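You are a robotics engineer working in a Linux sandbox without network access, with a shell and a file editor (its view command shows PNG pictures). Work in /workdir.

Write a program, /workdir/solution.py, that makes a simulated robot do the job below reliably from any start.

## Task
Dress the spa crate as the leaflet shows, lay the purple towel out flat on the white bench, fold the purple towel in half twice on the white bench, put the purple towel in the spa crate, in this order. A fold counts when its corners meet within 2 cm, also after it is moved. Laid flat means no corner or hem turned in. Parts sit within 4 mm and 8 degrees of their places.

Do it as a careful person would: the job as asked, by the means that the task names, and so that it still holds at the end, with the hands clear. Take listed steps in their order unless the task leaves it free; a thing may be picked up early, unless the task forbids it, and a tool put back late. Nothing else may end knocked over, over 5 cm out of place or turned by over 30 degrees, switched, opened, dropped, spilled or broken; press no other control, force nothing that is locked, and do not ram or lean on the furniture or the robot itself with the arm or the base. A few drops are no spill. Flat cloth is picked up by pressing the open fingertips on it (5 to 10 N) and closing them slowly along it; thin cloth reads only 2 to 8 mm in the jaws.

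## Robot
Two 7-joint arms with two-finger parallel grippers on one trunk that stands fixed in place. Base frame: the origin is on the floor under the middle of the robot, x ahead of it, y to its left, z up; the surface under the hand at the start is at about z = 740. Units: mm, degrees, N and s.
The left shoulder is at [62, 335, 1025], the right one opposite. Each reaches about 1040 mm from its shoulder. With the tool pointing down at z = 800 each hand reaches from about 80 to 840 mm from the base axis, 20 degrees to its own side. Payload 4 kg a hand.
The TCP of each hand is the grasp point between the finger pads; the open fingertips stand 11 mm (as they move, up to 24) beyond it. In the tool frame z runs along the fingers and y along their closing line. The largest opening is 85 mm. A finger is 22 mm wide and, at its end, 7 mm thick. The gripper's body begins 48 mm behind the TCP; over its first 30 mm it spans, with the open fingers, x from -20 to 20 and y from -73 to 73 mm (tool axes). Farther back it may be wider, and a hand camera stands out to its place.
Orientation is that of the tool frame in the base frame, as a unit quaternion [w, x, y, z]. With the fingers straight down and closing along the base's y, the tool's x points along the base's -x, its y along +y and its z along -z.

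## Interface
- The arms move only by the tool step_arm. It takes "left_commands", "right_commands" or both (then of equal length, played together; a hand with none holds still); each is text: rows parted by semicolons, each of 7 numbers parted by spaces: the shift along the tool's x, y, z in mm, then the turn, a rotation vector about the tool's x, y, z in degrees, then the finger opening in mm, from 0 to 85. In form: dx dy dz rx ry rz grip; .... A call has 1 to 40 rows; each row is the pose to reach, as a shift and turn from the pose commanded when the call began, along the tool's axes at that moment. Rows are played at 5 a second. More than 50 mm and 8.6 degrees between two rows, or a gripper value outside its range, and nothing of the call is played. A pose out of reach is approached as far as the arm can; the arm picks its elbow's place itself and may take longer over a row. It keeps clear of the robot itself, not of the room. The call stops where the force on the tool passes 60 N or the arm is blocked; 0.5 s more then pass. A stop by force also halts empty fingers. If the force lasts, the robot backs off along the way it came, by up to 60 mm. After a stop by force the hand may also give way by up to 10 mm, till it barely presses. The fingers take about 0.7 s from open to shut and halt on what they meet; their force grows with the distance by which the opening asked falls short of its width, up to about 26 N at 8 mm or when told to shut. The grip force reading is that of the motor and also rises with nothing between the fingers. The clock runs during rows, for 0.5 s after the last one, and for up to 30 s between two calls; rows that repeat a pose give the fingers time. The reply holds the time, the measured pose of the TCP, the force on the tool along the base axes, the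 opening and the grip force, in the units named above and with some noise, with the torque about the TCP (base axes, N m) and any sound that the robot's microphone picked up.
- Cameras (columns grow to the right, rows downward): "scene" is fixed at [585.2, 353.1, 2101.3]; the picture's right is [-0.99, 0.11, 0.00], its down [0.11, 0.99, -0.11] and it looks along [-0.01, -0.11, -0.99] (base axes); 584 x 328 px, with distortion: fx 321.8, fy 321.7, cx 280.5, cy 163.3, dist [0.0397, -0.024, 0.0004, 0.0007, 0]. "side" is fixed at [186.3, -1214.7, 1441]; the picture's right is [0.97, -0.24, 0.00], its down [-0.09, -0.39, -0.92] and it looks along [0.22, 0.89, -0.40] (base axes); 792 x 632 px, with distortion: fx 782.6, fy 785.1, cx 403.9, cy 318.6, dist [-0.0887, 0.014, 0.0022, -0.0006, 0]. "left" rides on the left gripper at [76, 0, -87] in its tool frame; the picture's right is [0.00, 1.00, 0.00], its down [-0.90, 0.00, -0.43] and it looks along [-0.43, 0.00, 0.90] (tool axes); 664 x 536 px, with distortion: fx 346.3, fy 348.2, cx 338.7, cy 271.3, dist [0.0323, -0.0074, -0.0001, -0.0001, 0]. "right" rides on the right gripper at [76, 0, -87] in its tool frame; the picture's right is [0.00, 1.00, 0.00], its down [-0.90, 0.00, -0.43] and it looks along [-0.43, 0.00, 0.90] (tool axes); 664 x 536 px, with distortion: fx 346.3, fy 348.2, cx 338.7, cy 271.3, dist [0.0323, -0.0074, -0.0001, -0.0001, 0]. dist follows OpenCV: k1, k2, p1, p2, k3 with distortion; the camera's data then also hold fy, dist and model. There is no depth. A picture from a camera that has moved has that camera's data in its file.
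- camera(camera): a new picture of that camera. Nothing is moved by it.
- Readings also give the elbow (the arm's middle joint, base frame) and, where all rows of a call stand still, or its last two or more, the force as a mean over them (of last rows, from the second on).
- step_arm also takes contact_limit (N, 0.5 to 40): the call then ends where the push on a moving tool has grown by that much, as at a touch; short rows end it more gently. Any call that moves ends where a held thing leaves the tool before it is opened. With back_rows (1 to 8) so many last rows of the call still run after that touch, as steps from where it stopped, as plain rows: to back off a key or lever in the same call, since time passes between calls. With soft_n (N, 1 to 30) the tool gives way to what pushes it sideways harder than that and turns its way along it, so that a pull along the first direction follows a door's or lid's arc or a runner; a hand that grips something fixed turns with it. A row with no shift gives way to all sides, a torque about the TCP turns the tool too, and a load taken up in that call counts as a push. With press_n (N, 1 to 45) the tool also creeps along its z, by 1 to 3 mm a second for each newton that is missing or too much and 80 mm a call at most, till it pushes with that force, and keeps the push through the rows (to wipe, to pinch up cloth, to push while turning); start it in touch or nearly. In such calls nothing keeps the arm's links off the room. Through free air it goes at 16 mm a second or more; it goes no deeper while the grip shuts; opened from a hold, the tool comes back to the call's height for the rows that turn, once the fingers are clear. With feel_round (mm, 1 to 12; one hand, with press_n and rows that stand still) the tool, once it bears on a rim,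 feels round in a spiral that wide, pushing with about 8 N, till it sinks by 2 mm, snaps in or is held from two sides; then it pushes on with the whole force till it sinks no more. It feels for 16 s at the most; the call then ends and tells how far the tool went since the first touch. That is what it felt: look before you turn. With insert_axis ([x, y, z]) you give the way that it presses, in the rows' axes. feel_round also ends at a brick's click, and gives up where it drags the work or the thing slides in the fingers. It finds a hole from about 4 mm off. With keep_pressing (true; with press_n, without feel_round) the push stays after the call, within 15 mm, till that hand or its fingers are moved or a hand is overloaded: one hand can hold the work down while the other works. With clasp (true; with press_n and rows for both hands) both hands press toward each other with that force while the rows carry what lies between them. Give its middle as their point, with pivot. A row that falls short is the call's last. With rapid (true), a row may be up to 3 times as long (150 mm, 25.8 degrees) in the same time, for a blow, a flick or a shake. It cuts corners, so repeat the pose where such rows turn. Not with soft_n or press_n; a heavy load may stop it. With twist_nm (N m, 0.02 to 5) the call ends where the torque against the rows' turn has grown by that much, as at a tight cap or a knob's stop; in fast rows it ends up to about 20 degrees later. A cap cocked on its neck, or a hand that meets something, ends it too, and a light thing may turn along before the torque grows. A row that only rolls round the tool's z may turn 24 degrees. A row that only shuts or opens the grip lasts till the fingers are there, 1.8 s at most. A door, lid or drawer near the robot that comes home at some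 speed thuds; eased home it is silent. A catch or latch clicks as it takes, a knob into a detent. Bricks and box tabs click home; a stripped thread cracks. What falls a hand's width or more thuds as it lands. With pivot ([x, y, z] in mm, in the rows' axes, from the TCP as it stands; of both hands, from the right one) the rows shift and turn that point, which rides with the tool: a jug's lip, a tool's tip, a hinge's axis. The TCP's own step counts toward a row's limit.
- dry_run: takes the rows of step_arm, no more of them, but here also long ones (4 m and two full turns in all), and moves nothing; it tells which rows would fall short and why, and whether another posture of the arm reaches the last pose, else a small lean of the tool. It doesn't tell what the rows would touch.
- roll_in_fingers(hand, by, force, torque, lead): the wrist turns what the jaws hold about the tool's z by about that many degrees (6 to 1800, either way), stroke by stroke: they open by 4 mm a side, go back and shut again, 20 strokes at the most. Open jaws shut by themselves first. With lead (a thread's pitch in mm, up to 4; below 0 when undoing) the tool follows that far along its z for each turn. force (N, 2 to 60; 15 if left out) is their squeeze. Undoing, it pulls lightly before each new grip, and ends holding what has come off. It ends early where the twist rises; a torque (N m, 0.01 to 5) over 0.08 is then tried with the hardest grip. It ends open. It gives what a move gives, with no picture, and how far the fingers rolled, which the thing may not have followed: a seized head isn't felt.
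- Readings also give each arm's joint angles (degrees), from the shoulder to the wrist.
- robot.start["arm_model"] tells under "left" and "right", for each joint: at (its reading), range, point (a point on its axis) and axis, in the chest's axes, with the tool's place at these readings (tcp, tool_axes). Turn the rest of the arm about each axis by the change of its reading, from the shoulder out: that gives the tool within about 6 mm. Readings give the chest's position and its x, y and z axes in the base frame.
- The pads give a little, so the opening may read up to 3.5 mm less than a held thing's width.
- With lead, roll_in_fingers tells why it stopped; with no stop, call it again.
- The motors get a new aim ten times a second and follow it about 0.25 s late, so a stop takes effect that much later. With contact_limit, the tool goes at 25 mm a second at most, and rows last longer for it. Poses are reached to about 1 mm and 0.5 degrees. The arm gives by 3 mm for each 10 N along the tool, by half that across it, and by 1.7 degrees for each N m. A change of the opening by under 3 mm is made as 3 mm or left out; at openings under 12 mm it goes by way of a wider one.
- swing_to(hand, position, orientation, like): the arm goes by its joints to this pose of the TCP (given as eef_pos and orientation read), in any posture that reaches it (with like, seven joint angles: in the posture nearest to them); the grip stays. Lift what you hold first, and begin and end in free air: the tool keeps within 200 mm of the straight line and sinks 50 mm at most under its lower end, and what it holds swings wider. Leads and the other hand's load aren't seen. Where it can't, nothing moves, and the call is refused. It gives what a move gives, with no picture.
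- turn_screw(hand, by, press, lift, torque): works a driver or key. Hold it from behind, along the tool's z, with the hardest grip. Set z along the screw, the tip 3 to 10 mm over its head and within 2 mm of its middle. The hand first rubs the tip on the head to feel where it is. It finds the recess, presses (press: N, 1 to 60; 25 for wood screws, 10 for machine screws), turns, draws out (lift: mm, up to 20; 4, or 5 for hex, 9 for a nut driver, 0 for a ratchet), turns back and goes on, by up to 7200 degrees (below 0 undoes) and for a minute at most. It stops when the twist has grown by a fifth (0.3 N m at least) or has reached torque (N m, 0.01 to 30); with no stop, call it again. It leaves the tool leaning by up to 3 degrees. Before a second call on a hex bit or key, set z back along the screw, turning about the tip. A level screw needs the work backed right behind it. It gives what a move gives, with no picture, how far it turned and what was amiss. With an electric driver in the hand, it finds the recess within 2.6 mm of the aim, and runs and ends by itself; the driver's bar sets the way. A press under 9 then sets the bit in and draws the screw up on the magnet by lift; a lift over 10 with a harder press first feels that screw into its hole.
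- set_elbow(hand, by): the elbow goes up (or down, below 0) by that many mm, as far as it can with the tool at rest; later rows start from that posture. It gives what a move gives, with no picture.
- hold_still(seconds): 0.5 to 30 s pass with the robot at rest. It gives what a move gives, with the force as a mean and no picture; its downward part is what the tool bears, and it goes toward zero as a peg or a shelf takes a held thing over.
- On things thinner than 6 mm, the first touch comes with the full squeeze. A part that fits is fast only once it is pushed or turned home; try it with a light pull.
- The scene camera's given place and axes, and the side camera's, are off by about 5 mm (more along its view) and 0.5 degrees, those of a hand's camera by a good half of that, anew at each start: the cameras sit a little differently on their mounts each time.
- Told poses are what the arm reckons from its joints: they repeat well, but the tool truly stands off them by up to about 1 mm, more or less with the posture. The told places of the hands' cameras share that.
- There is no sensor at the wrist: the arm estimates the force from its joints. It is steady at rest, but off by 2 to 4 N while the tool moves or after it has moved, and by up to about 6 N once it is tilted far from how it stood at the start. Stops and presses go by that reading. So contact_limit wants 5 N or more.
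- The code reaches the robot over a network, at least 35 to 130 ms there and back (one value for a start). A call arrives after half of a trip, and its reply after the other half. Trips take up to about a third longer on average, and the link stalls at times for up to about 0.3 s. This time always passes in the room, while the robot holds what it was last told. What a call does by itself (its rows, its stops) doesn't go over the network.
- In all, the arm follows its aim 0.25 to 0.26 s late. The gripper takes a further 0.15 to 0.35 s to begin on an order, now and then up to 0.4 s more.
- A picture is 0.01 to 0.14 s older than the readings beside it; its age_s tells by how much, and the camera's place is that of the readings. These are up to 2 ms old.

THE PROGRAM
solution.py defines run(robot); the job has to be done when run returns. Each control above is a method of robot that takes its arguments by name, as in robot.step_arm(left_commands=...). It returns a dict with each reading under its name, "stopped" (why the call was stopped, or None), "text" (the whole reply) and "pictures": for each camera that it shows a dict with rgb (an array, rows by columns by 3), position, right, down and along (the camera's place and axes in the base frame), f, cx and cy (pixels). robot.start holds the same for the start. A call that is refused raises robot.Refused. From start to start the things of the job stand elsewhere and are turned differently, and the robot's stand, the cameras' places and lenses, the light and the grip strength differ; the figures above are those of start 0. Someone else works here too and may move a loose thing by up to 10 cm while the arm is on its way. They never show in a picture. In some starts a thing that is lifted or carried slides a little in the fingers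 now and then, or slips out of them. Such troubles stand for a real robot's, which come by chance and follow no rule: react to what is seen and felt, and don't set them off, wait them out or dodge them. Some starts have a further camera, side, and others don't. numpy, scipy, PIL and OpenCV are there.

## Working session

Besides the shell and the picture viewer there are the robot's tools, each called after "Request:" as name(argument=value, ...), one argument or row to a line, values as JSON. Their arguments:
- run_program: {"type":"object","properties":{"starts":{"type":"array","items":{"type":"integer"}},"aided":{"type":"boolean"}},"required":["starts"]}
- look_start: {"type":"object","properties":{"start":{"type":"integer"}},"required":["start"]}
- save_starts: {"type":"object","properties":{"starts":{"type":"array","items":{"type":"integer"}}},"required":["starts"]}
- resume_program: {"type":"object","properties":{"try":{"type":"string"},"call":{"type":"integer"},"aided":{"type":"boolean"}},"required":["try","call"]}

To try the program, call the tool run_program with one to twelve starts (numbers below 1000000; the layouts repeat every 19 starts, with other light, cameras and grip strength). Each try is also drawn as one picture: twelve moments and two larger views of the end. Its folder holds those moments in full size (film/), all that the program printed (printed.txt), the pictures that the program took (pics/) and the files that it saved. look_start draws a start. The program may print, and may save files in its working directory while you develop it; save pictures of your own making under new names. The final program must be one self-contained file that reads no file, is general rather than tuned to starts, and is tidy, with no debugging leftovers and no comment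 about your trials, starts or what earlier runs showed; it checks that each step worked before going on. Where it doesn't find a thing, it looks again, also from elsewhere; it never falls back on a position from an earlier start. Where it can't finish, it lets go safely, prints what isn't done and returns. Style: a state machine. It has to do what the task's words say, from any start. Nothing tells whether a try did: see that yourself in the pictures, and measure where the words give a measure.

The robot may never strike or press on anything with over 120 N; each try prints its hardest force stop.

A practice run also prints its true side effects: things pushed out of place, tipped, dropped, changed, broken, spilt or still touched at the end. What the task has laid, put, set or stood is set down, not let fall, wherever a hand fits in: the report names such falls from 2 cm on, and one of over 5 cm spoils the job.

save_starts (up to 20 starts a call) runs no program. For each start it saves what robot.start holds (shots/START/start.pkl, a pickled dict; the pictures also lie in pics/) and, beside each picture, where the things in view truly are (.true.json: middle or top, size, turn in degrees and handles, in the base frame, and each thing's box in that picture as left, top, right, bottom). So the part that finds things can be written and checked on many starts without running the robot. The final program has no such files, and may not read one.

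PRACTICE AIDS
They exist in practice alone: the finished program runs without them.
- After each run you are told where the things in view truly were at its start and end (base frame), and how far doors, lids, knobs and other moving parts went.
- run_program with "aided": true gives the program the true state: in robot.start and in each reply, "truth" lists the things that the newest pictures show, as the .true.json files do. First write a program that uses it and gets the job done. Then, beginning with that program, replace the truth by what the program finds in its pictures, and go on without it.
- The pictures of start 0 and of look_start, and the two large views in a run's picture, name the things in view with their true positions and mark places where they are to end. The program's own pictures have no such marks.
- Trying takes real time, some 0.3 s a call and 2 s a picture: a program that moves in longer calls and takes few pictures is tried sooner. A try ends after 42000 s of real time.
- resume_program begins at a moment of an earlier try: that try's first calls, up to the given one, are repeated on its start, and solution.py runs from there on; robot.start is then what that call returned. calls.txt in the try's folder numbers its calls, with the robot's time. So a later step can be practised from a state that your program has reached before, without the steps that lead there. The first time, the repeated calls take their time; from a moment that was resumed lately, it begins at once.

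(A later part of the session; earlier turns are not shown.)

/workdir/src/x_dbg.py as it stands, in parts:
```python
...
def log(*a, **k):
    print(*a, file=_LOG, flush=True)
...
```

Request:
run_program(
  starts=[0,1,3,4,8,11],
  aided=true,
)

```text
start 0: the program ran to its end; ended at 92 s after 37 calls; force stops 0; side effects: none; picture: runs/013_start0/film.png
truly, at the start (base frame, mm): spa crate middle [465.0, 143.0, 758.0], turned 110.0 degrees; citrus lotion bottle middle [389.0, -158.0, 795.0], turned -134.0 degrees; bath salts jar middle [537.0, -316.0, 774.0], turned -156.0 degrees; guest soap middle [604.0, -182.0, 782.0], turned -92.0 degrees; red votive candle middle [814.0, -5.0, 765.0], turned 92.0 degrees; yellow clip bow middle [713.0, -162.0, 761.0], turned 162.0 degrees; purple towel middle [573.0, 425.0, 761.0], its own corners [[469.0, 380.0, 745.0], [573.0, 347.0, 745.0], [685.0, 324.0, 746.0], [488.0, 408.0, 794.0]], 28% lying open; white bench top [588.0, 190.0, 740.0], turned -90.0 degrees; spa crate top [455.0, 171.0, 745.0], turned 110.0 degrees; spa crate leaflet middle [875.0, 261.0, 873.0], turned -84.0 degrees
truly, at the end (base frame, mm): spa crate middle [465.0, 143.0, 758.0], turned 110.0 degrees; citrus lotion bottle middle [389.0, -158.0, 795.0], turned -134.0 degrees; bath salts jar middle [537.0, -316.0, 774.0], turned -156.0 degrees; guest soap middle [604.0, -182.0, 782.0], turned -92.0 degrees; red votive candle middle [814.0, -5.0, 765.0], turned 92.0 degrees; yellow clip bow middle [713.0, -162.0, 761.0], turned 162.0 degrees; purple towel middle [575.0, 425.0, 759.0], its own corners [[469.0, 380.0, 745.0], [572.0, 348.0, 744.0], [723.0, 331.0, 765.0], [488.0, 407.0, 795.0]], 32% lying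 open; white bench top [588.0, 190.0, 740.0], turned -90.0 degrees; spa crate top [455.0, 171.0, 745.0], turned 110.0 degrees; spa crate leaflet middle [875.0, 261.0, 873.0], turned -84.0 degrees; tulle frill middle [339.0, -638.0, 971.0]; fern gift bag back handle middle [317.0, -650.0, 1009.0], turned -90.0 degrees; fern gift bag front handle middle [271.0, -655.0, 1003.0], turned -88.0 degrees; bottle cap middle [294.0, -616.0, 914.0], turned -83.0 degrees; tulle frill middle [337.0, -670.0, 975.0]; fern gift bow middle [253.0, -659.0, 986.0], turned -88.0 degrees

start 1: the program ran to its end; ended at 431 s after 159 calls; force stops 0; side effects: none; picture: runs/013_start1/film.png
truly, at the start (base frame, mm): spa crate middle [498.0, 94.0, 758.0], turned 95.0 degrees; citrus lotion bottle middle [818.0, -87.0, 795.0], turned 10.0 degrees; bath salts jar middle [661.0, -314.0, 774.0], turned -65.0 degrees; guest soap middle [423.0, -134.0, 779.0], turned 36.0 degrees; red votive candle middle [723.0, -12.0, 765.0], turned 146.0 degrees; yellow clip bow middle [450.0, -218.0, 761.0], turned -7.0 degrees; purple towel middle [600.0, 444.0, 760.0], its own corners [[485.0, 409.0, 745.0], [581.0, 363.0, 746.0], [748.0, 367.0, 748.0], [516.0, 456.0, 783.0]], 28% lying open; white bench top [588.0, 190.0, 740.0], turned -90.0 degrees; spa crate top [496.0, 124.0, 745.0], turned 95.0 degrees; tulle frill middle [339.0, -638.0, 971.0]; tulle frill middle [337.0, -670.0, 975.0]; lilac gift bag back handle middle [545.0, -727.0, 1002.0], turned -91.0 degrees; lilac gift bag front handle middle [510.0, -736.0, 997.0], turned -89.0 degrees; fern gift bag back handle middle [317.0, -650.0, 1009.0], turned -90.0 degrees; peony gift bag back handle middle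 [472.0, -755.0, 1022.0], turned -92.0 degrees; bottle cap middle [442.0, -730.0, 914.0], turned -80.0 degrees
truly, at the end (base frame, mm): spa crate middle [498.0, 94.0, 758.0], turned 95.0 degrees; citrus lotion bottle middle [818.0, -87.0, 795.0], turned 10.0 degrees; bath salts jar middle [661.0, -314.0, 774.0], turned -65.0 degrees; guest soap middle [423.0, -134.0, 779.0], turned 36.0 degrees; red votive candle middle [723.0, -12.0, 765.0], turned 146.0 degrees; yellow clip bow middle [450.0, -218.0, 761.0], turned -7.0 degrees; purple towel middle [357.0, 491.0, 743.0], its own corners [[181.0, 667.0, 744.0], [435.0, 699.0, 743.0], [528.0, 313.0, 743.0], [261.0, 269.0, 756.0]], 99% lying open; white bench top [588.0, 190.0, 740.0], turned -90.0 degrees; spa crate top [496.0, 124.0, 745.0], turned 95.0 degrees; tulle frill middle [339.0, -638.0, 971.0]; fern gift bag back handle middle [317.0, -650.0, 1009.0], turned -90.0 degrees; fern gift bag front handle middle [271.0, -655.0, 1003.0], turned -88.0 degrees; bottle cap middle [294.0, -616.0, 914.0], turned -83.0 degrees; tulle frill middle [337.0, -670.0, 975.0]; fern gift bow middle [253.0, -659.0, 986.0], turned -88.0 degrees; clear cap middle [300.0, -691.0, 934.0], turned -85.0 degrees

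start 3: the program ran to its end; ended at 437 s after 167 calls; force stops 0; side effects: guest towel is still touched; picture: runs/013_start3/film.png
truly, at the start (base frame, mm): spa crate middle [651.0, 79.0, 758.0], turned 90.0 degrees; citrus lotion bottle middle [755.0, -160.0, 795.0], turned 143.0 degrees; bath salts jar middle [494.0, -299.0, 763.0], turned 7.0 degrees; guest soap middle [390.0, 45.0, 774.0], turned -88.0 degrees; red votive candle middle [713.0, -283.0, 765.0], turned 96.0 degrees; yellow clip bow middle [446.0, -121.0, 761.0], turned -153.0 degrees; purple towel middle [633.0, 405.0, 759.0], its own corners [[519.0, 386.0, 745.0], [604.0, 336.0, 744.0], [734.0, 266.0, 743.0], [549.0, 428.0, 800.0]], 29% lying open; white bench top [588.0, 190.0, 740.0], turned -90.0 degrees; spa crate top [651.0, 109.0, 745.0], turned 90.0 degrees; spa goods board middle [492.0, -172.0, 753.0], turned -80.0 degrees
truly, at the end (base frame, mm): spa crate middle [651.0, 79.0, 758.0], turned 90.0 degrees; citrus lotion bottle middle [755.0, -160.0, 795.0], turned 143.0 degrees; bath salts jar middle [494.0, -299.0, 763.0], turned 7.0 degrees; guest soap middle [390.0, 45.0, 774.0], turned -88.0 degrees; red votive candle middle [713.0, -283.0, 765.0], turned 96.0 degrees; yellow clip bow middle [446.0, -121.0, 761.0], turned -153.0 degrees; purple towel middle [482.0, 489.0, 760.0], its own corners [[553.0, 693.0, 743.0], [466.0, 689.0, 823.0], [492.0, 291.0, 815.0], [572.0, 286.0, 743.0]], 54% lying open; white bench top [588.0, 190.0, 740.0], turned -90.0 degrees; spa crate top [651.0, 109.0, 745.0], turned 90.0 degrees; spa crate leaflet middle [902.0, 210.0, 873.0], turned -90.0 degrees

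start 4: the program ran to its end; ended at 440 s after 166 calls; force stops 0; side effects: none; picture: runs/013_start4/film.png
truly, at the start (base frame, mm): spa crate middle [501.0, 67.0, 758.0], turned -89.0 degrees; citrus lotion bottle middle [596.0, -131.0, 803.0], turned 123.0 degrees; bath salts jar middle [412.0, -246.0, 774.0], turned 99.0 degrees; guest soap middle [803.0, -233.0, 774.0], turned -106.0 degrees; red votive candle middle [790.0, -160.0, 760.0], turned 89.0 degrees; yellow clip bow middle [766.0, -312.0, 753.0], turned 151.0 degrees; purple towel middle [608.0, 366.0, 762.0], its own corners [[510.0, 312.0, 746.0], [622.0, 290.0, 743.0], [737.0, 286.0, 746.0], [544.0, 382.0, 783.0]], 27% lying open; white bench top [588.0, 190.0, 740.0], turned -90.0 degrees; spa crate top [501.0, 37.0, 745.0], turned -89.0 degrees; tulle frill middle [339.0, -638.0, 971.0]; lilac gift bag back handle middle [545.0, -727.0, 1002.0], turned -91.0 degrees; fern gift bag back handle middle [317.0, -650.0, 1009.0], turned -90.0 degrees; tulle frill middle [337.0, -670.0, 975.0]; lilac gift bag front handle middle [510.0, -736.0, 997.0], turned -89.0 degrees; peony gift bag back handle middle [472.0, -755.0, 1022.0], turned -92.0 degrees; lilac gift bow middle [492.0, -754.0, 1000.0], turned -89.0 degrees
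truly, at the end (base frame, mm): spa crate middle [501.0, 67.0, 758.0], turned -89.0 degrees; citrus lotion bottle middle [596.0, -131.0, 803.0], turned 123.0 degrees; bath salts jar middle [412.0, -246.0, 774.0], turned 99.0 degrees; guest soap middle [803.0, -233.0, 774.0], turned -106.0 degrees; red votive candle middle [790.0, -160.0, 760.0], turned 89.0 degrees; yellow clip bow middle [766.0, -312.0, 753.0], turned 151.0 degrees; purple towel middle [306.0, 448.0, 746.0], its own corners [[227.0, 208.0, 743.0], [430.0, 345.0, 743.0], [251.0, 700.0, 744.0], [431.0, 521.0, 743.0]], 59% lying open; white bench top [588.0, 190.0, 740.0], turned -90.0 degrees; spa crate top [501.0, 37.0, 745.0], turned -89.0 degrees; tulle frill middle [339.0, -638.0, 971.0]; fern gift bag back handle middle [317.0, -650.0, 1009.0], turned -90.0 degrees; fern gift bag front handle middle [271.0, -655.0, 1003.0], turned -88.0 degrees; bottle cap middle [294.0, -616.0, 914.0], turned -83.0 degrees; tulle frill middle [337.0, -670.0, 975.0]; fern gift bow middle [253.0, -659.0, 986.0], turned -88.0 degrees; lilac gift bag back handle middle [545.0, -727.0, 1002.0], turned -91.0 degrees

start 8: the program ran to its end; ended at 86 s after 37 calls; force stops 0; side effects: none; picture: runs/013_start8/film.png
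truly, at the start (base frame, mm): spa crate middle [499.0, 97.0, 758.0], turned -168.0 degrees; citrus lotion bottle middle [772.0, -220.0, 795.0], turned -117.0 degrees; bath salts jar middle [371.0, -160.0, 774.0], turned -128.0 degrees; guest soap middle [643.0, -95.0, 774.0], turned -12.0 degrees; red votive candle middle [587.0, -321.0, 760.0], turned -7.0 degrees; yellow clip bow middle [669.0, -173.0, 761.0], turned 85.0 degrees; purple towel middle [621.0, 445.0, 760.0], its own corners [[511.0, 452.0, 743.0], [581.0, 376.0, 747.0], [682.0, 303.0, 743.0], [550.0, 483.0, 803.0]], 26% lying open; white bench top [588.0, 190.0, 740.0], turned -90.0 degrees; spa crate top [469.0, 91.0, 745.0], turned -168.0 degrees; tulle frill middle [339.0, -638.0, 971.0]; lilac gift bag back handle middle [545.0, -727.0, 1002.0], turned -91.0 degrees; lilac gift bag front handle middle [510.0, -736.0, 997.0], turned -89.0 degrees; tulle frill middle [337.0, -670.0, 975.0]; fern gift bag back handle middle [317.0, -650.0, 1009.0], turned -90.0 degrees; peony gift bag back handle middle [472.0, -755.0, 1022.0], turned -92.0 degrees; lilac gift bow middle [492.0, -754.0, 1000.0], turned -89.0 degrees
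truly, at the end (base frame, mm): spa crate middle [499.0, 97.0, 758.0], turned -168.0 degrees; citrus lotion bottle middle [772.0, -220.0, 795.0], turned -117.0 degrees; bath salts jar middle [371.0, -160.0, 774.0], turned -128.0 degrees; guest soap middle [643.0, -95.0, 774.0], turned -12.0 degrees; red votive candle middle [587.0, -321.0, 760.0], turned -7.0 degrees; yellow clip bow middle [669.0, -173.0, 761.0], turned 85.0 degrees; purple towel middle [621.0, 444.0, 760.0], its own corners [[511.0, 452.0, 743.0], [581.0, 376.0, 747.0], [666.0, 297.0, 744.0], [550.0, 483.0, 803.0]], 27% lying open; white bench top [588.0, 190.0, 740.0], turned -90.0 degrees; spa crate top [469.0, 91.0, 745.0], turned -168.0 degrees; tulle frill middle [339.0, -638.0, 971.0]; fern gift bag back handle middle [317.0, -650.0, 1009.0], turned -90.0 degrees; fern gift bag front handle middle [271.0, -655.0, 1003.0], turned -88.0 degrees; tulle frill middle [337.0, -670.0, 975.0]; spa crate leaflet middle [852.0, 106.0, 873.0], turned -93.0 degrees; fern gift bow middle [253.0, -659.0, 986.0], turned -88.0 degrees; lilac gift bag back handle middle [545.0, -727.0, 1002.0], turned -91.0 degrees

start 11: the program ran to its end; ended at 433 s after 175 calls; force stops 0; side effects: none; picture: runs/013_start11/film.png
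truly, at the start (base frame, mm): spa crate middle [596.0, 105.0, 758.0], turned -180.0 degrees; citrus lotion bottle middle [809.0, -254.0, 795.0], turned -109.0 degrees; bath salts jar middle [656.0, -223.0, 782.0], turned -93.0 degrees; guest soap middle [506.0, -350.0, 774.0], turned 148.0 degrees; red votive candle middle [557.0, -243.0, 773.0], turned -154.0 degrees; yellow clip bow middle [588.0, -139.0, 761.0], turned -178.0 degrees; purple towel middle [640.0, 449.0, 762.0], its own corners [[521.0, 425.0, 746.0], [608.0, 371.0, 747.0], [755.0, 327.0, 747.0], [558.0, 469.0, 798.0]], 26% lying open; white bench top [588.0, 190.0, 740.0], turned -90.0 degrees; spa crate top [566.0, 105.0, 745.0], turned -180.0 degrees; spa goods board middle [578.0, -179.0, 753.0], turned -93.0 degrees; spa crate leaflet middle [876.0, 78.0, 873.0], turned -97.0 degrees
truly, at the end (base frame, mm): spa crate middle [596.0, 105.0, 758.0], turned -180.0 degrees; citrus lotion bottle middle [809.0, -254.0, 795.0], turned -109.0 degrees; bath salts jar middle [656.0, -223.0, 782.0], turned -93.0 degrees; guest soap middle [506.0, -350.0, 774.0], turned 148.0 degrees; red votive candle middle [557.0, -243.0, 773.0], turned -154.0 degrees; yellow clip bow middle [588.0, -139.0, 761.0], turned -178.0 degrees; purple towel middle [541.0, 516.0, 743.0], its own corners [[382.0, 331.0, 751.0], [638.0, 290.0, 748.0], [705.0, 702.0, 743.0], [436.0, 733.0, 744.0]], 99% lying open; white bench top [588.0, 190.0, 740.0], turned -90.0 degrees; spa crate top [566.0, 105.0, 745.0], turned -180.0 degrees; tulle frill middle [339.0, -638.0, 971.0]; fern gift bag back handle middle [317.0, -650.0, 1009.0], turned -90.0 degrees; fern gift bag front handle middle [271.0, -655.0, 1003.0], turned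 -88.0 degrees; tulle frill middle [338.0, -669.0, 975.0]; fern gift bow middle [253.0, -659.0, 986.0], turned -88.0 degrees; lilac gift bag back handle middle [545.0, -727.0, 1002.0], turned -91.0 degrees; peony gift bag back handle middle [472.0, -755.0, 1022.0], turned -92.0 degrees
```

```bash
cd /workdir; for s in 0 8 1; do echo == $s; grep -v -E '^    (crate|pose|follow)' runs/013_start$s/log.txt | sed 's/np.float64//g' | cut -c1-210 | head -70; done
```

```text
== 0
start #0 t=0 real=0  
study #24 t=64 real=227  
  see #29 a0.278 flat 0 box [166.1 244.7] doubt 7.2 ['c3@34', 'c2@2'] T 469,380,5 573,347,5 685,324,6 488,408,54 open 0.28 top 65 gaps 03:34
hang #29 t=80 real=274  
    drift #31 l [-1.5 -1.9] c2@1
  pinch #33 ['l [668.6 347.3] c2@29 lean 0 m-1'] [(2.4, (3.8))]
    #35 step_arm row 8 (left hand): the held thing left the ['left the tool'] [] ('l', [634.3, 364.5, 981.2], [-1.4, 0.0, -0.5], 1.2)
  LOST at ['line 1792, in hang', 'line 1702, in check_hold'] [1.2, 85.2]
let_down #35 t=92 real=405  
  release #35 [('r', array([ 445., -369., 1076.]), 85.2, array([-1.,  1., -0.]))]
    REFUSED step_arm 91.2 is not a number from 0 to 85
           ~~~~~~~~~~~~^^
Refused: 91.2 is not a number from 0 to 85

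END T 469,380,5 572,348,4 723,331,25 488,407,55 open 0.32 top 65 gaps 03:33
== 8
start #0 t=0 real=0  
study #24 t=60 real=218  
  see #29 a0.253 flat 0 box [173.5 231.9] doubt 7.3 ['c2@2', 'c0@9'] T 511,452,3 581,376,7 682,303,3 550,483,63 open 0.26 top 63 gaps 03:50
hang #29 t=75 real=267  
    drift #31 l [2.4 0.9] c2@0
  pinch #33 ['l [679.3 331. ] c2@28 lean 0 m-0'] [(1.1, (4.0))]
    #35 step_arm row 7 (left hand): the held thing left the ['left the tool'] [] ('l', [647.2, 347.6, 961.8], [-0.5, 0.8, 1.4], 0.0)
  LOST at ['line 1792, in hang', 'line 1702, in check_hold'] [0.0, 85.1]
let_down #35 t=86 real=388  
  release #35 [('r', array([ 445., -368., 1077.]), 85.1, array([ 0., -0., -2.]))]
    REFUSED step_arm 91.1 is not a number from 0 to 85
           ~~~~~~~~~~~~^^
Refused: 91.1 is not a number from 0 to 85

END T 511,452,3 581,376,7 666,297,4 550,483,63 open 0.27 top 63 gaps 03:50
== 1
start #0 t=0 real=0  
study #24 t=59 real=213  
  see #29 a0.272 flat 0 box [179.5 276. ] doubt 6.5 ['c2@2', 'c3@126'] T 485,409,5 581,363,6 748,367,8 516,456,43 open 0.28 top 56 gaps 03:56
hang #29 t=74 real=262  
    drift #31 l [-7.9 -4.6] c3@119
  pinch #33 ['l [570.2 534. ] c3@95 lean 0 m-0'] [(4.0, (8.5))]
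catch #35 t=89 real=446  
    lowest #37 [601.7 412.9 998.1] true [ 605.  375. 1019.] top c3@100
    lowest #44 [597.6 482.7 903. ] true [606. 378. 910.] top c3@103
  lay at [277. 437.] 0
    #48 step_arm row 10 (right hand): the held thing left t ['left the tool'] [] ('l', [596.6, 628.1, 1044.6], [-1.9, 0.9, -0.4], 4.0) ('r', [597.2, 233.2, 1045.2], [-0.2, -0.2, -0.9], 4.5)
  LOST at ['line 1819, in catch', 'line 1739, in lay', 'line 1713, in carry', 'line 1702, in check_hold'] [4.0, 4.5]
let_down #48 t=136 real=756  
  release #48 [('r', array([ 601.,  247., 1026.]), 4.5, array([-0., -0., -1.]))]
  release #52 [('l', array([331., 430., 762.]), 3.5, array([-1.,  0.,  2.]))]
study #53 t=156 real=907  
  see #58 a0.255 flat 0 box [147.3 276.1] doubt 5.6 ['c3@134', 'c2@86'] T 564,443,27 488,464,3 534,480,21 420,467,35 open 0.26 top 46 gaps 01:79 02:48 12:49 13:68
hang #58 t=167 real=945  
    drift #60 l [ -5.1 -19.1] c0@13
  pinch #62 ['l [534.3 444.9] c0@30 lean 0 m-1'] [(0.0, (6.6))]
  LOST at ['line 1788, in hang', 'line 2037, in pinch', 'line 1698, in pinch', 'line 1702, in check_hold'] [0.0, 49.9]
let_down #62 t=175 real=1015  
  release #62 [('r', array([ 445., -367., 1075.]), 49.9, array([-0.,  1., -1.]))]
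  release #64 [('l', array([538., 443., 743.]), 0.0, array([2., 1., 6.]))]
study #66 t=186 real=1102  
  see #70 a0.248 flat 0 box [139.9 272.1] doubt 6.0 ['c3@129', 'c2@85'] T 551,455,3 466,484,4 516,495,19 420,472,34 open 0.25 top 48 gaps 01:90 02:53 12:51 13:48
hang #70 t=191 real=1115  
    drift #72 l [-11.2   6.2] c3@136
  pinch #74 ['l [311.7 439.1] c3@113 lean 20 m-5'] [(6.1, (11.9))]
catch #76 t=209 real=1212  
    lowest #78 [ 550.4  417.9 1062.5] true [ 557.  495. 1023.] top c3@112
    lowest #85 [557.8 513.4 829. ] true [547. 483. 843.] top c3@119
  LOST at ['line 1815, in catch', 'line 1702, in check_hold'] [3.5, 0.0]
let_down #88 t=229 real=1358  
  release #88 [('r', array([560., 535., 842.]), 0.0, array([-3.,  0., -0.]))]
  release #92 [('l', array([329., 431., 763.]), 3.2, array([0., 1., 4.]))]
study #93 t=251 real=1579  
  see #99 a0.244 flat 0 box [172.8 221.4] doubt 7.7 ['c3@1', 'c2@68'] T 335,505,23 500,409,3 412,463,9 349,315,3 open 0.25 top 73 gaps 02:88
hang #99 t=267 real=1623  
    drift #101 l [-2.5 -0.8] c1@1
  pinch #103 ['l [471.  407.1] c1@29 lean 0 m-2'] [(5.1, (6.7))]
catch #105 t=282 real=1750  
    lowest #107 [604.  413.2 905.7] true [592. 461. 888.] top c1@7
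    lowest #114 [592.3 506.2 876.9] true [604. 453. 878.] top c1@7
    #115 step_arm  ['out of reach'] [] ('r', [591.3, 495.6, 900.0], [-4.0, 0.0, -0.5], 84.8)
  lay at [305. 486.] -7
  release #120 [('l', array([335., 733., 750.]), 1.9, array([ 1.,  1., -1.])), ('r', array([275., 240., 747.]), 2.4, array([-1., -1., -0.]))]
study #121 t=337 real=2098  
  see #126 a0.584 flat 0 box [243.5 479.5] doubt 1.2 ['c3@14', 'c0@2'] T 504,566,3 287,732,3 455,375,3 238,261,21 open 0.58 top 25 gaps 
spread #126 t=348 real=2123  
  lay at [249. 472.] 7
    drift #128 l [ 0.6 -0.8] c0@1
    drift #130 r [ 3.3 -1.7] c3@12
  pinch #132 ['l [473.1 561.9] c0@31 lean 0 m-2', 'r [245.8 279.2] c3@20 lean 0 m-5'] [(2.9, (8.0)), (0.0, (7.1))]
  LOST at ['line 1838, in spread', 'line 2037, in pinch', 'line 1698, in pinch', 'line 1702, in check_hold'] [2.9, 0.0]
let_down #132 t=363 real=2193  
  release #132 [('r', array([246., 280., 745.]), 0.0, array([-1.,  2.,  7.]))]
  release #134 [('l', array([475., 561., 743.]), 2.9, array([ 0., -0.,  8.]))]
study #135 t=379 real=2310  
  see #139 a0.584 flat 0 box [241.  471.6] doubt 1.6 ['c3@8', 'c0@2'] T 507,565,3 311,735,3 448,371,3 223,275,11 open 0.59 top 25 gaps 
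spread #139 t=385 real=2326  
  lay at [249. 472.] 7
    drift #141 l [ 0.7 -0.3] c0@1
    drift #143 r [2.2 1. ] c3@5
  pinch #145 ['l [476.4 559.6] c0@31 lean 0 m-2', 'r [231.6 299.9] c3@26 lean 0 m-5'] [(3.5, (7.8)), (3.2, (5.7))]
  release #150 [('l', array([228., 650., 749.]), 3.2, array([0., 1., 5.])), ('r', array([271., 293., 750.]), 2.9, array([0., 4., 4.]))]
study #151 t=416 real=2466  
  see #158 a0.995 flat 0 box [283.1 419.8] doubt 0.7 ['c3@6', 'c0@3'] T 181,667,4 435,699,3 528,313,3 261,269,16 open 0.99 top 16 gaps 
END T 181,667,4 435,699,3 528,313,3 261,269,16 open 0.99 top 16 gaps 
```

```bash
cd /workdir; cat > tools/lg <<'E'
#!/bin/bash
# lg run starts... : compact logs
r=$1; shift
for s in "$@"; do echo == $s; grep -v -E '^    (crate|pose|follow)|^start' /workdir/runs/${r}_start$s/log.txt | sed -E "s/np.float64//g; s/array//g; s/line [0-9]+, in //g; s/real=[0-9]+//; s/['\"]//g; s/\.([],) ])/\1/g; s/ +/ /g" | grep -v -E "${SKIP:-^zzz}" | cut -c1-${W:-190}; done
E
chmod +x tools/lg; SKIP='drift' tools/lg 013 3 4 11
```

```text
== 3
study #25 t=61 
 see #31 a0.286 flat 0 box [176 261.8] doubt 6.9 [c2@2, c0@30] T 519,386,5 604,336,4 734,266,3 549,428,60 open 0.29 top 60 gaps 03:52
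hang #31 t=79 
 pinch #35 [l [617.9 497.8] c3@98 lean 0 m-0] [(3.5, (7.2))]
catch #37 t=94 
 lowest #39 [ 606.4 408.3 1030.1] true [ 615 446 1006] top c3@114
 lowest #46 [602.4 487.4 849.7] true [601 451 864] top c3@116
 #47 step_arm [out of reach] [] (r, [601.5, 481.9, 872.5], [-0.8, 0.9, -1.3], 85.1)
 lay at [277 437] 0
 release #52 [(l, ([277, 636, 749]), 3.2, ([-1, 1, 3])), (r, ([277, 238, 745]), 2.9, ([ 1, 1, -0]))]
study #53 t=146 
 see #58 a0.618 flat 0 box [286.4 403.8] doubt 1.7 [c1@4, c2@2] T 453,439,3 246,268,9 542,532,3 345,695,3 open 0.61 top 23 gaps 
spread #58 t=156 
 lay at [305 479] 0
let_down #62 t=167 
 release #62 [(r, ([273, 272, 811]), 41.3, ([-1, -0, -1]))]
 release #65 [(l, ([524, 520, 814]), 40.0, ([-2, -1, 0]))]
study #67 t=182 
 see #71 a0.620 flat 0 box [284.8 408.5] doubt 1.8 [c1@4, c2@2] T 453,439,3 246,268,9 542,532,3 345,695,3 open 0.61 top 23 gaps 
spread #71 t=186 
 lay at [305 479] 0
let_down #75 t=199 
 release #75 [(r, ([276, 275, 814]), 40.0, ([0, 0, 0]))]
 release #77 [(l, ([524, 520, 814]), 40.8, ([-2, -1, 0]))]
study #79 t=213 
 see #83 a0.618 flat 0 box [283.8 409.7] doubt 1.8 [c1@4, c2@2] T 453,439,3 246,268,9 542,532,3 345,695,3 open 0.61 top 23 gaps 
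hang #83 t=217 
 pinch #87 [l [257 294.2] c1@28 lean 25 m-12] [(2.4, (8.5))]
catch #89 t=234 
 lowest #91 [600.7 414.6 924.5] true [613 443 895] top c1@13
 lowest #98 [614.2 511.1 840.6] true [622 431 866] top c1@12
 #99 step_arm [out of reach] [] (r, [609.7, 473.2, 873.2], [-1.0, 1.4, -0.4], 85.1)
 lay at [291 437] -7
 release #104 [(l, ([322, 687, 749]), 2.4, ([ 1, -1, 2])), (r, ([261, 189, 745]), 2.4, ([ 0, 1, -0]))]
study #105 t=284 
 see #110 a0.595 flat 0 box [243.9 477.2] doubt 1.1 [c2@1, c1@6] T 474,529,4 318,701,3 466,322,6 203,238,4 open 0.59 top 27 gaps 
spread #110 t=294 
 lay at [305 479] 0
let_down #112 t=299 
 release #112 [(r, ([ 445, -368, 1078]), 37.6, ([ 1, -1, -1]))]
 release #114 [(l, ([332, 676, 813]), 40.8, ([-1, 0, 1]))]
study #116 t=310 
 see #120 a0.588 flat 0 box [242.3 478.2] doubt 1.2 [c2@2, c1@5] T 474,529,4 318,701,3 466,322,6 203,238,4 open 0.59 top 27 gaps 
spread #120 t=313 
 lay at [305 479] 0
 pinch #126 [l [312.5 671 ] c1@30 lean 0 m-4, r [437.8 333.3] c2@30 lean 35 m-14] [(3.2, (10.5)), (8.3, (0.9))]
 release #131 [(l, ([307, 660, 747]), 2.9, ([ 0, -0, 6])), (r, ([309, 300, 753]), 2.9, ([3, 0, 8]))]
study #132 t=346 
 see #140 a0.959 flat 0 box [282.8 416.1] doubt 0.5 [c3@2, c0@3] T 547,700,4 279,681,3 294,285,6 567,283,3 open 0.96 top 12 gaps 
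spread #140 t=365 
 lay at [305 479] 0
 #143 step_arm [out of reach] [] (r, [530.7, 85.2, 965.9], [-0.8, -0.1, -1.4], 41.3)
 #144 step_arm [out of reach] [] (r, [531.5, 84.3, 978.3], [-0.9, 0.2, -1.1], 41.3)
 #145 swing_to right
 pinch #149 [l [527.8 677.2] c0@30 lean 0 m-4, r [546.8 301.2] c3@27 lean 35 m-14] [(0.0, (6.6)), (3.5, (6.5))]
 LOST at [spread, pinch, pinch, check_hold] [0.0, 3.5]
let_down #149 t=399 
 release #149 [(l, ([531, 678, 744]), 0.0, ([1, 1, 7]))]
 release #151 [(r, ([548, 304, 754]), 3.5, ([-2, 1, 7]))]
study #152 t=411 
 see #157 a0.972 flat 1 box [277.7 422.1] doubt 0.5 [c3@4, c0@2] T 552,694,4 280,682,3 306,277,3 572,286,3 open 0.96 top 13 gaps 
fold_lengthwise #157 t=419 
 pinch #163 [l [305.7 663.6] c1@32 lean 0 m-5, r [327.8 298.4] c2@31 lean 0 m-3] [(5.6, (6.9)), (7.2, (6.3))]
END T 553,693,3 466,689,83 492,291,75 572,286,3 open 0.54 top 96 gaps 
== 4
 #4 swing_to left
 #5 swing_to right
study #25 t=68 
 see #30 a0.272 flat 0 box [161.2 244.4] doubt 7.3 [c0@29, c2@6] T 510,312,6 622,290,3 737,286,6 544,382,43 open 0.27 top 76 gaps 03:78
hang #30 t=86 
 pinch #34 [l [717.6 311.4] c2@32 lean 0 m-1] [(2.3, (2.2))]
catch #36 t=101 
 lowest #38 [581.1 415.5 877.9] true [503 460 888] top c2@6
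 lowest #45 [512.2 462.6 904.7] true [510 454 906] top c2@6
 lay at [263 430] 0
 #49 step_arm row 14 (left hand): the held thing left th [left the tool] [] (l, [582.5, 675.4, 1042.0], [-0.3, 0.9, -0.4], 0.0) (r, [582.9, 174.2, 1045.8], [0.2, 0.7, 1.6], 3.6)
 LOST at [catch, lay, carry, check_hold] [0.0, 3.6]
let_down #49 t=142 
 release #49 [(l, ([ 587, 675, 1018]), 0.0, ([-0, 1, -0]))]
 #52 step_arm [out of reach] [] (r, [491.2, 450.4, 1048.9], [-0.1, 1.4, 1.5], 3.3)
 release #53 [(r, ([328, 430, 765]), 3.3, ([-1, -1, 2]))]
study #54 t=160 
 see #60 a0.347 flat 0 box [177.1 403.3] doubt 3.0 [c2@1, c0@11] T 297,378,4 392,438,3 694,300,4 432,356,3 open 0.37 top 46 gaps 
spread #60 t=172 
 lay at [249 465] 0
 #63 step_arm [out of reach] [] (r, [329.6, 295.9, 925.8], [0.7, 0.3, -0.2], 40.3)
 #65 swing_to right
 #66 step_arm [out of reach] [] (r, [323.6, 311.6, 922.4], [-2.1, 1.2, 0.1], 40.3)
 LOST at [spread, approach] [39.9, 40.3]
let_down #66 t=194 
 release #66 [(r, ([330, 314, 899]), 40.3, ([-2, 1, 0]))]
 release #68 [(l, ([668, 330, 812]), 39.9, ([0, 2, 0]))]
study #70 t=209 
 see #82 a0.348 flat 0 box [176.4 397.4] doubt 3.6 [c2@12, c0@6] T 297,378,4 392,438,3 694,300,4 432,356,3 open 0.37 top 46 gaps 
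hang #82 t=224 
 pinch #86 [l [666.2 307.3] c2@29 lean 0 m-2] [(2.6, (3.2))]
catch #88 t=242 
 lowest #90 [569.2 413.2 943 ] true [534 467 912] top c2@22
 lowest #97 [543.9 511.3 851.2] true [558 477 862] top c2@23
 lay at [263 437] 0
 release #103 [(l, ([262, 683, 750]), 2.3, ([0, 1, 0])), (r, ([263, 191, 746]), 1.7, ([-2, 2, 1]))]
study #104 t=296 
 see #109 a0.597 flat 0 box [214.8 503.3] doubt 1.8 [c1@5, c2@13] T 252,198,4 430,345,3 251,700,4 431,521,3 open 0.59 top 26 gaps 
spread #109 t=306 
 lay at [249 465] 0
let_down #113 t=316 
 release #113 [(r, ([424, 366, 823]), 41.2, ([-1, -0, 0]))]
 release #115 [(l, ([265, 677, 813]), 39.9, ([0, 2, 1]))]
study #117 t=331 
 see #121 a0.593 flat 0 box [214.8 500.2] doubt 1.7 [c1@4, c2@14] T 252,198,4 430,345,3 251,700,4 431,521,3 open 0.59 top 26 gaps 
spread #121 t=334 
 lay at [249 465] 0
let_down #125 t=345 
 release #125 [(r, ([423, 365, 822]), 39.9, ([-2, -1, 1]))]
 release #127 [(l, ([264, 677, 813]), 39.6, ([-2, 1, -0]))]
study #129 t=359 
 see #133 a0.593 flat 0 box [214.5 500.3] doubt 1.6 [c1@4, c2@13] T 252,198,4 430,345,3 251,700,4 431,521,3 open 0.59 top 26 gaps 
hang #133 t=362 
 pinch #137 [l [249.6 228.3] c0@30 lean 20 m-11] [(0.0, (3.1))]
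 LOST at [hang, pinch, pinch, check_hold] [0.0, 50.2]
let_down #137 t=371 
 release #137 [(r, ([ 447, -369, 1074]), 50.2, ([-1, 0, 2]))]
 release #139 [(l, ([250, 227, 745]), 0.0, ([ 0, -2, 3]))]
study #141 t=383 
 see #145 a0.596 flat 0 box [220.5 490.9] doubt 1.7 [c1@5, c2@13] T 227,208,3 430,345,3 251,700,4 431,521,3 open 0.59 top 26 gaps 
spread #145 t=387 
 lay at [249 465] 0
let_down #149 t=397 
 release #149 [(r, ([424, 368, 826]), 39.9, ([-1, -0, 1]))]
 release #151 [(l, ([264, 675, 814]), 40.3, ([-1, 1, -1]))]
study #153 t=411 
 see #157 a0.595 flat 0 box [219.7 490.1] doubt 1.9 [c1@4, c2@14] T 227,208,3 430,345,3 251,700,4 431,521,3 open 0.59 top 26 gaps 
spread #157 t=415 
 lay at [249 465] 0
let_down #161 t=425 
 release #161 [(r, ([423, 365, 821]), 39.9, ([-2, 0, 1]))]
 release #163 [(l, ([266, 673, 815]), 39.6, ([-0, 1, 0]))]
END T 227,208,3 430,345,3 251,700,4 431,521,3 open 0.59 top 26 gaps 
== 11
study #25 t=56 
 see #31 a0.259 flat 0 box [179.9 263.1] doubt 6.5 [c2@4, c3@125] T 521,425,6 608,371,7 755,327,7 558,469,58 open 0.26 top 58 gaps 03:57
hang #31 t=71 
 pinch #35 [l [621.8 543.9] c3@98 lean 0 m-0] [(4.0, (7.8))]
catch #37 t=86 
 lowest #39 [ 601.8 409.6 1038 ] true [ 610 460 1009] top c3@112
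 lowest #46 [602.9 508.3 842.1] true [597 465 859] top c3@115
 #47 step_arm [out of reach] [] (r, [600.3, 482.2, 868.5], [0.8, -0.2, 1.8], 85.1)
 lay at [263 465] 0
 release #52 [(l, ([262, 665, 749]), 4.0, ([ 1, -0, 1])), (r, ([264, 268, 745]), 2.9, ([1, 1, 0]))]
study #53 t=137 
 see #58 a0.482 flat 0 box [288.3 350.9] doubt 2.9 [c1@2, c2@1] T 439,472,3 249,273,3 489,538,10 341,585,17 open 0.48 top 33 gaps 02:83
spread #58 t=147 
 lay at [403 535] -7
 pinch #64 [l [457.1 536.2] c2@32 lean 0 m-5, r [250.8 301.9] c1@29 lean 0 m-8] [(0.0, (5.4)), (2.1, (3.8))]
 LOST at [spread, pinch, pinch, check_hold] [0.0, 2.1]
let_down #64 t=162 
 release #64 [(l, ([461, 535, 743]), 0.0, ([ 2, -2, 5]))]
 release #66 [(r, ([254, 302, 744]), 2.1, ([ 2, -1, 4]))]
study #67 t=173 
 see #72 a0.475 flat 0 box [276.3 350.1] doubt 2.8 [c1@3, c2@1] T 441,466,3 230,289,8 482,550,3 342,584,17 open 0.47 top 32 gaps 
spread #72 t=184 
 lay at [403 535] -7
 pinch #78 [l [449.9 550.9] c2@32 lean 0 m-5, r [235 318.8] c1@30 lean 0 m-8] [(6.8, (7.8)), (1.5, (6.4))]
 release #82 [(l, ([425, 691, 753]), 2.5, ([ 4, -1, 8])), (r, ([383, 377, 749]), 1.5, ([ 2, -1, -0]))]
study #83 t=214 
 see #90 a0.888 flat 0 box [284.4 411.5] doubt 1.1 [c0@2, c3@6] T 627,311,3 374,368,4 426,706,33 655,721,3 open 0.88 top 33 gaps 
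spread #90 t=226 
 lay at [403 535] -7
let_down #94 t=240 
 release #94 [(r, ([633, 336, 824]), 38.4, ([ 1, -1, 0]))]
 release #96 [(l, ([661, 697, 815]), 40.1, ([ 0, 1, -0]))]
study #99 t=256 
 see #103 a0.891 flat 0 box [284.7 411.1] doubt 1.4 [c0@2, c3@4] T 627,311,3 374,368,4 426,706,33 655,721,3 open 0.88 top 33 gaps 
spread #103 t=260 
 lay at [403 535] -7
 pinch #109 [l [636.6 698.9] c3@29 lean 10 m-8, r [613.4 337.3] c0@30 lean 50 m-21] [(0.0, (2.9)), (4.0, (3.4))]
 LOST at [spread, pinch, pinch, check_hold] [0.0, 4.0]
let_down #109 t=274 
 release #109 [(l, ([640, 699, 745]), 0.0, ([ 2, -0, 3]))]
 release #111 [(r, ([616, 337, 751]), 4.0, ([1, 1, 4]))]
study #112 t=285 
 see #117 a0.898 flat 0 box [281.8 410.2] doubt 0.9 [c0@2, c3@5] T 626,311,3 375,370,3 426,708,33 659,719,3 open 0.89 top 33 gaps 
spread #117 t=293 
 lay at [403 535] -7
 pinch #123 [l [636.8 696.5] c3@32 lean 10 m-8, r [607.8 334.1] c0@29 lean 50 m-21] [(5.1, (3.7)), (2.5, (3.4))]
 #127 step_arm row 21 (left hand): the held thing left th [left the tool] [] (l, [425.6, 715.5, 769.2], [1.0, 0.8, -1.3], 0.0) (r, [377.1, 352.4, 779.0], [0.4, 1.1, -0.2], 2.5)
 LOST at [spread, lay, carry, check_hold] [0.0, 2.5]
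let_down #127 t=321 
 release #127 [(l, ([426, 715, 745]), 0.0, ([ 1, 1, -1]))]
 release #129 [(r, ([384, 356, 756]), 2.5, ([0, 1, 1]))]
study #130 t=331 
 see #136 a1.005 flat 1 box [282.6 420.6] doubt 0.3 [c1@4, c2@5] T 372,333,3 637,290,8 704,703,3 433,739,3 open 1.00 top 9 gaps 
fold_lengthwise #136 t=343 
let_down #140 t=351 
 release #140 [(r, ([377, 361, 818]), 37.6, ([0, 0, 0]))]
 release #142 [(l, ([436, 719, 814]), 38.4, ([ 0, -0, -1]))]
study #144 t=366 
 see #148 a1.006 flat 1 box [282.9 421.2] doubt 0.3 [c1@4, c2@4] T 372,333,3 637,290,8 704,703,3 433,739,3 open 1.00 top 9 gaps 
fold_lengthwise #148 t=370 
let_down #152 t=378 
 release #152 [(r, ([375, 361, 819]), 38.0, ([2, 2, 1]))]
 release #154 [(l, ([437, 720, 815]), 38.0, ([-0, -0, -0]))]
study #156 t=395 
 see #160 a1.005 flat 1 box [282.7 421.1] doubt 0.4 [c1@4, c2@4] T 372,333,3 637,290,8 704,703,3 433,739,3 open 1.00 top 9 gaps 
fold_lengthwise #160 t=398 
 pinch #166 [l [452.3 714.1] c3@32 lean 5 m-5, r [399.1 352.2] c0@33 lean 15 m-7] [(0.0, (3.9)), (2.9, (2.8))]
 LOST at [fold_lengthwise, pinch, pinch, check_hold] [0.0, 2.9]
let_down #166 t=412 
 release #166 [(l, ([452, 714, 744]), 0.0, ([-0, -2, 4]))]
 release #168 [(r, ([398, 354, 746]), 2.9, ([ 1, -0, 3]))]
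study #169 t=423 
 see #174 a0.994 flat 0 box [277.5 423.7] doubt 0.3 [c1@4, c2@3] T 382,331,11 638,290,8 705,702,3 436,733,4 open 0.99 top 17 gaps 
END T 382,331,11 638,290,8 705,702,3 436,733,4 open 0.99 top 17 gaps 
```

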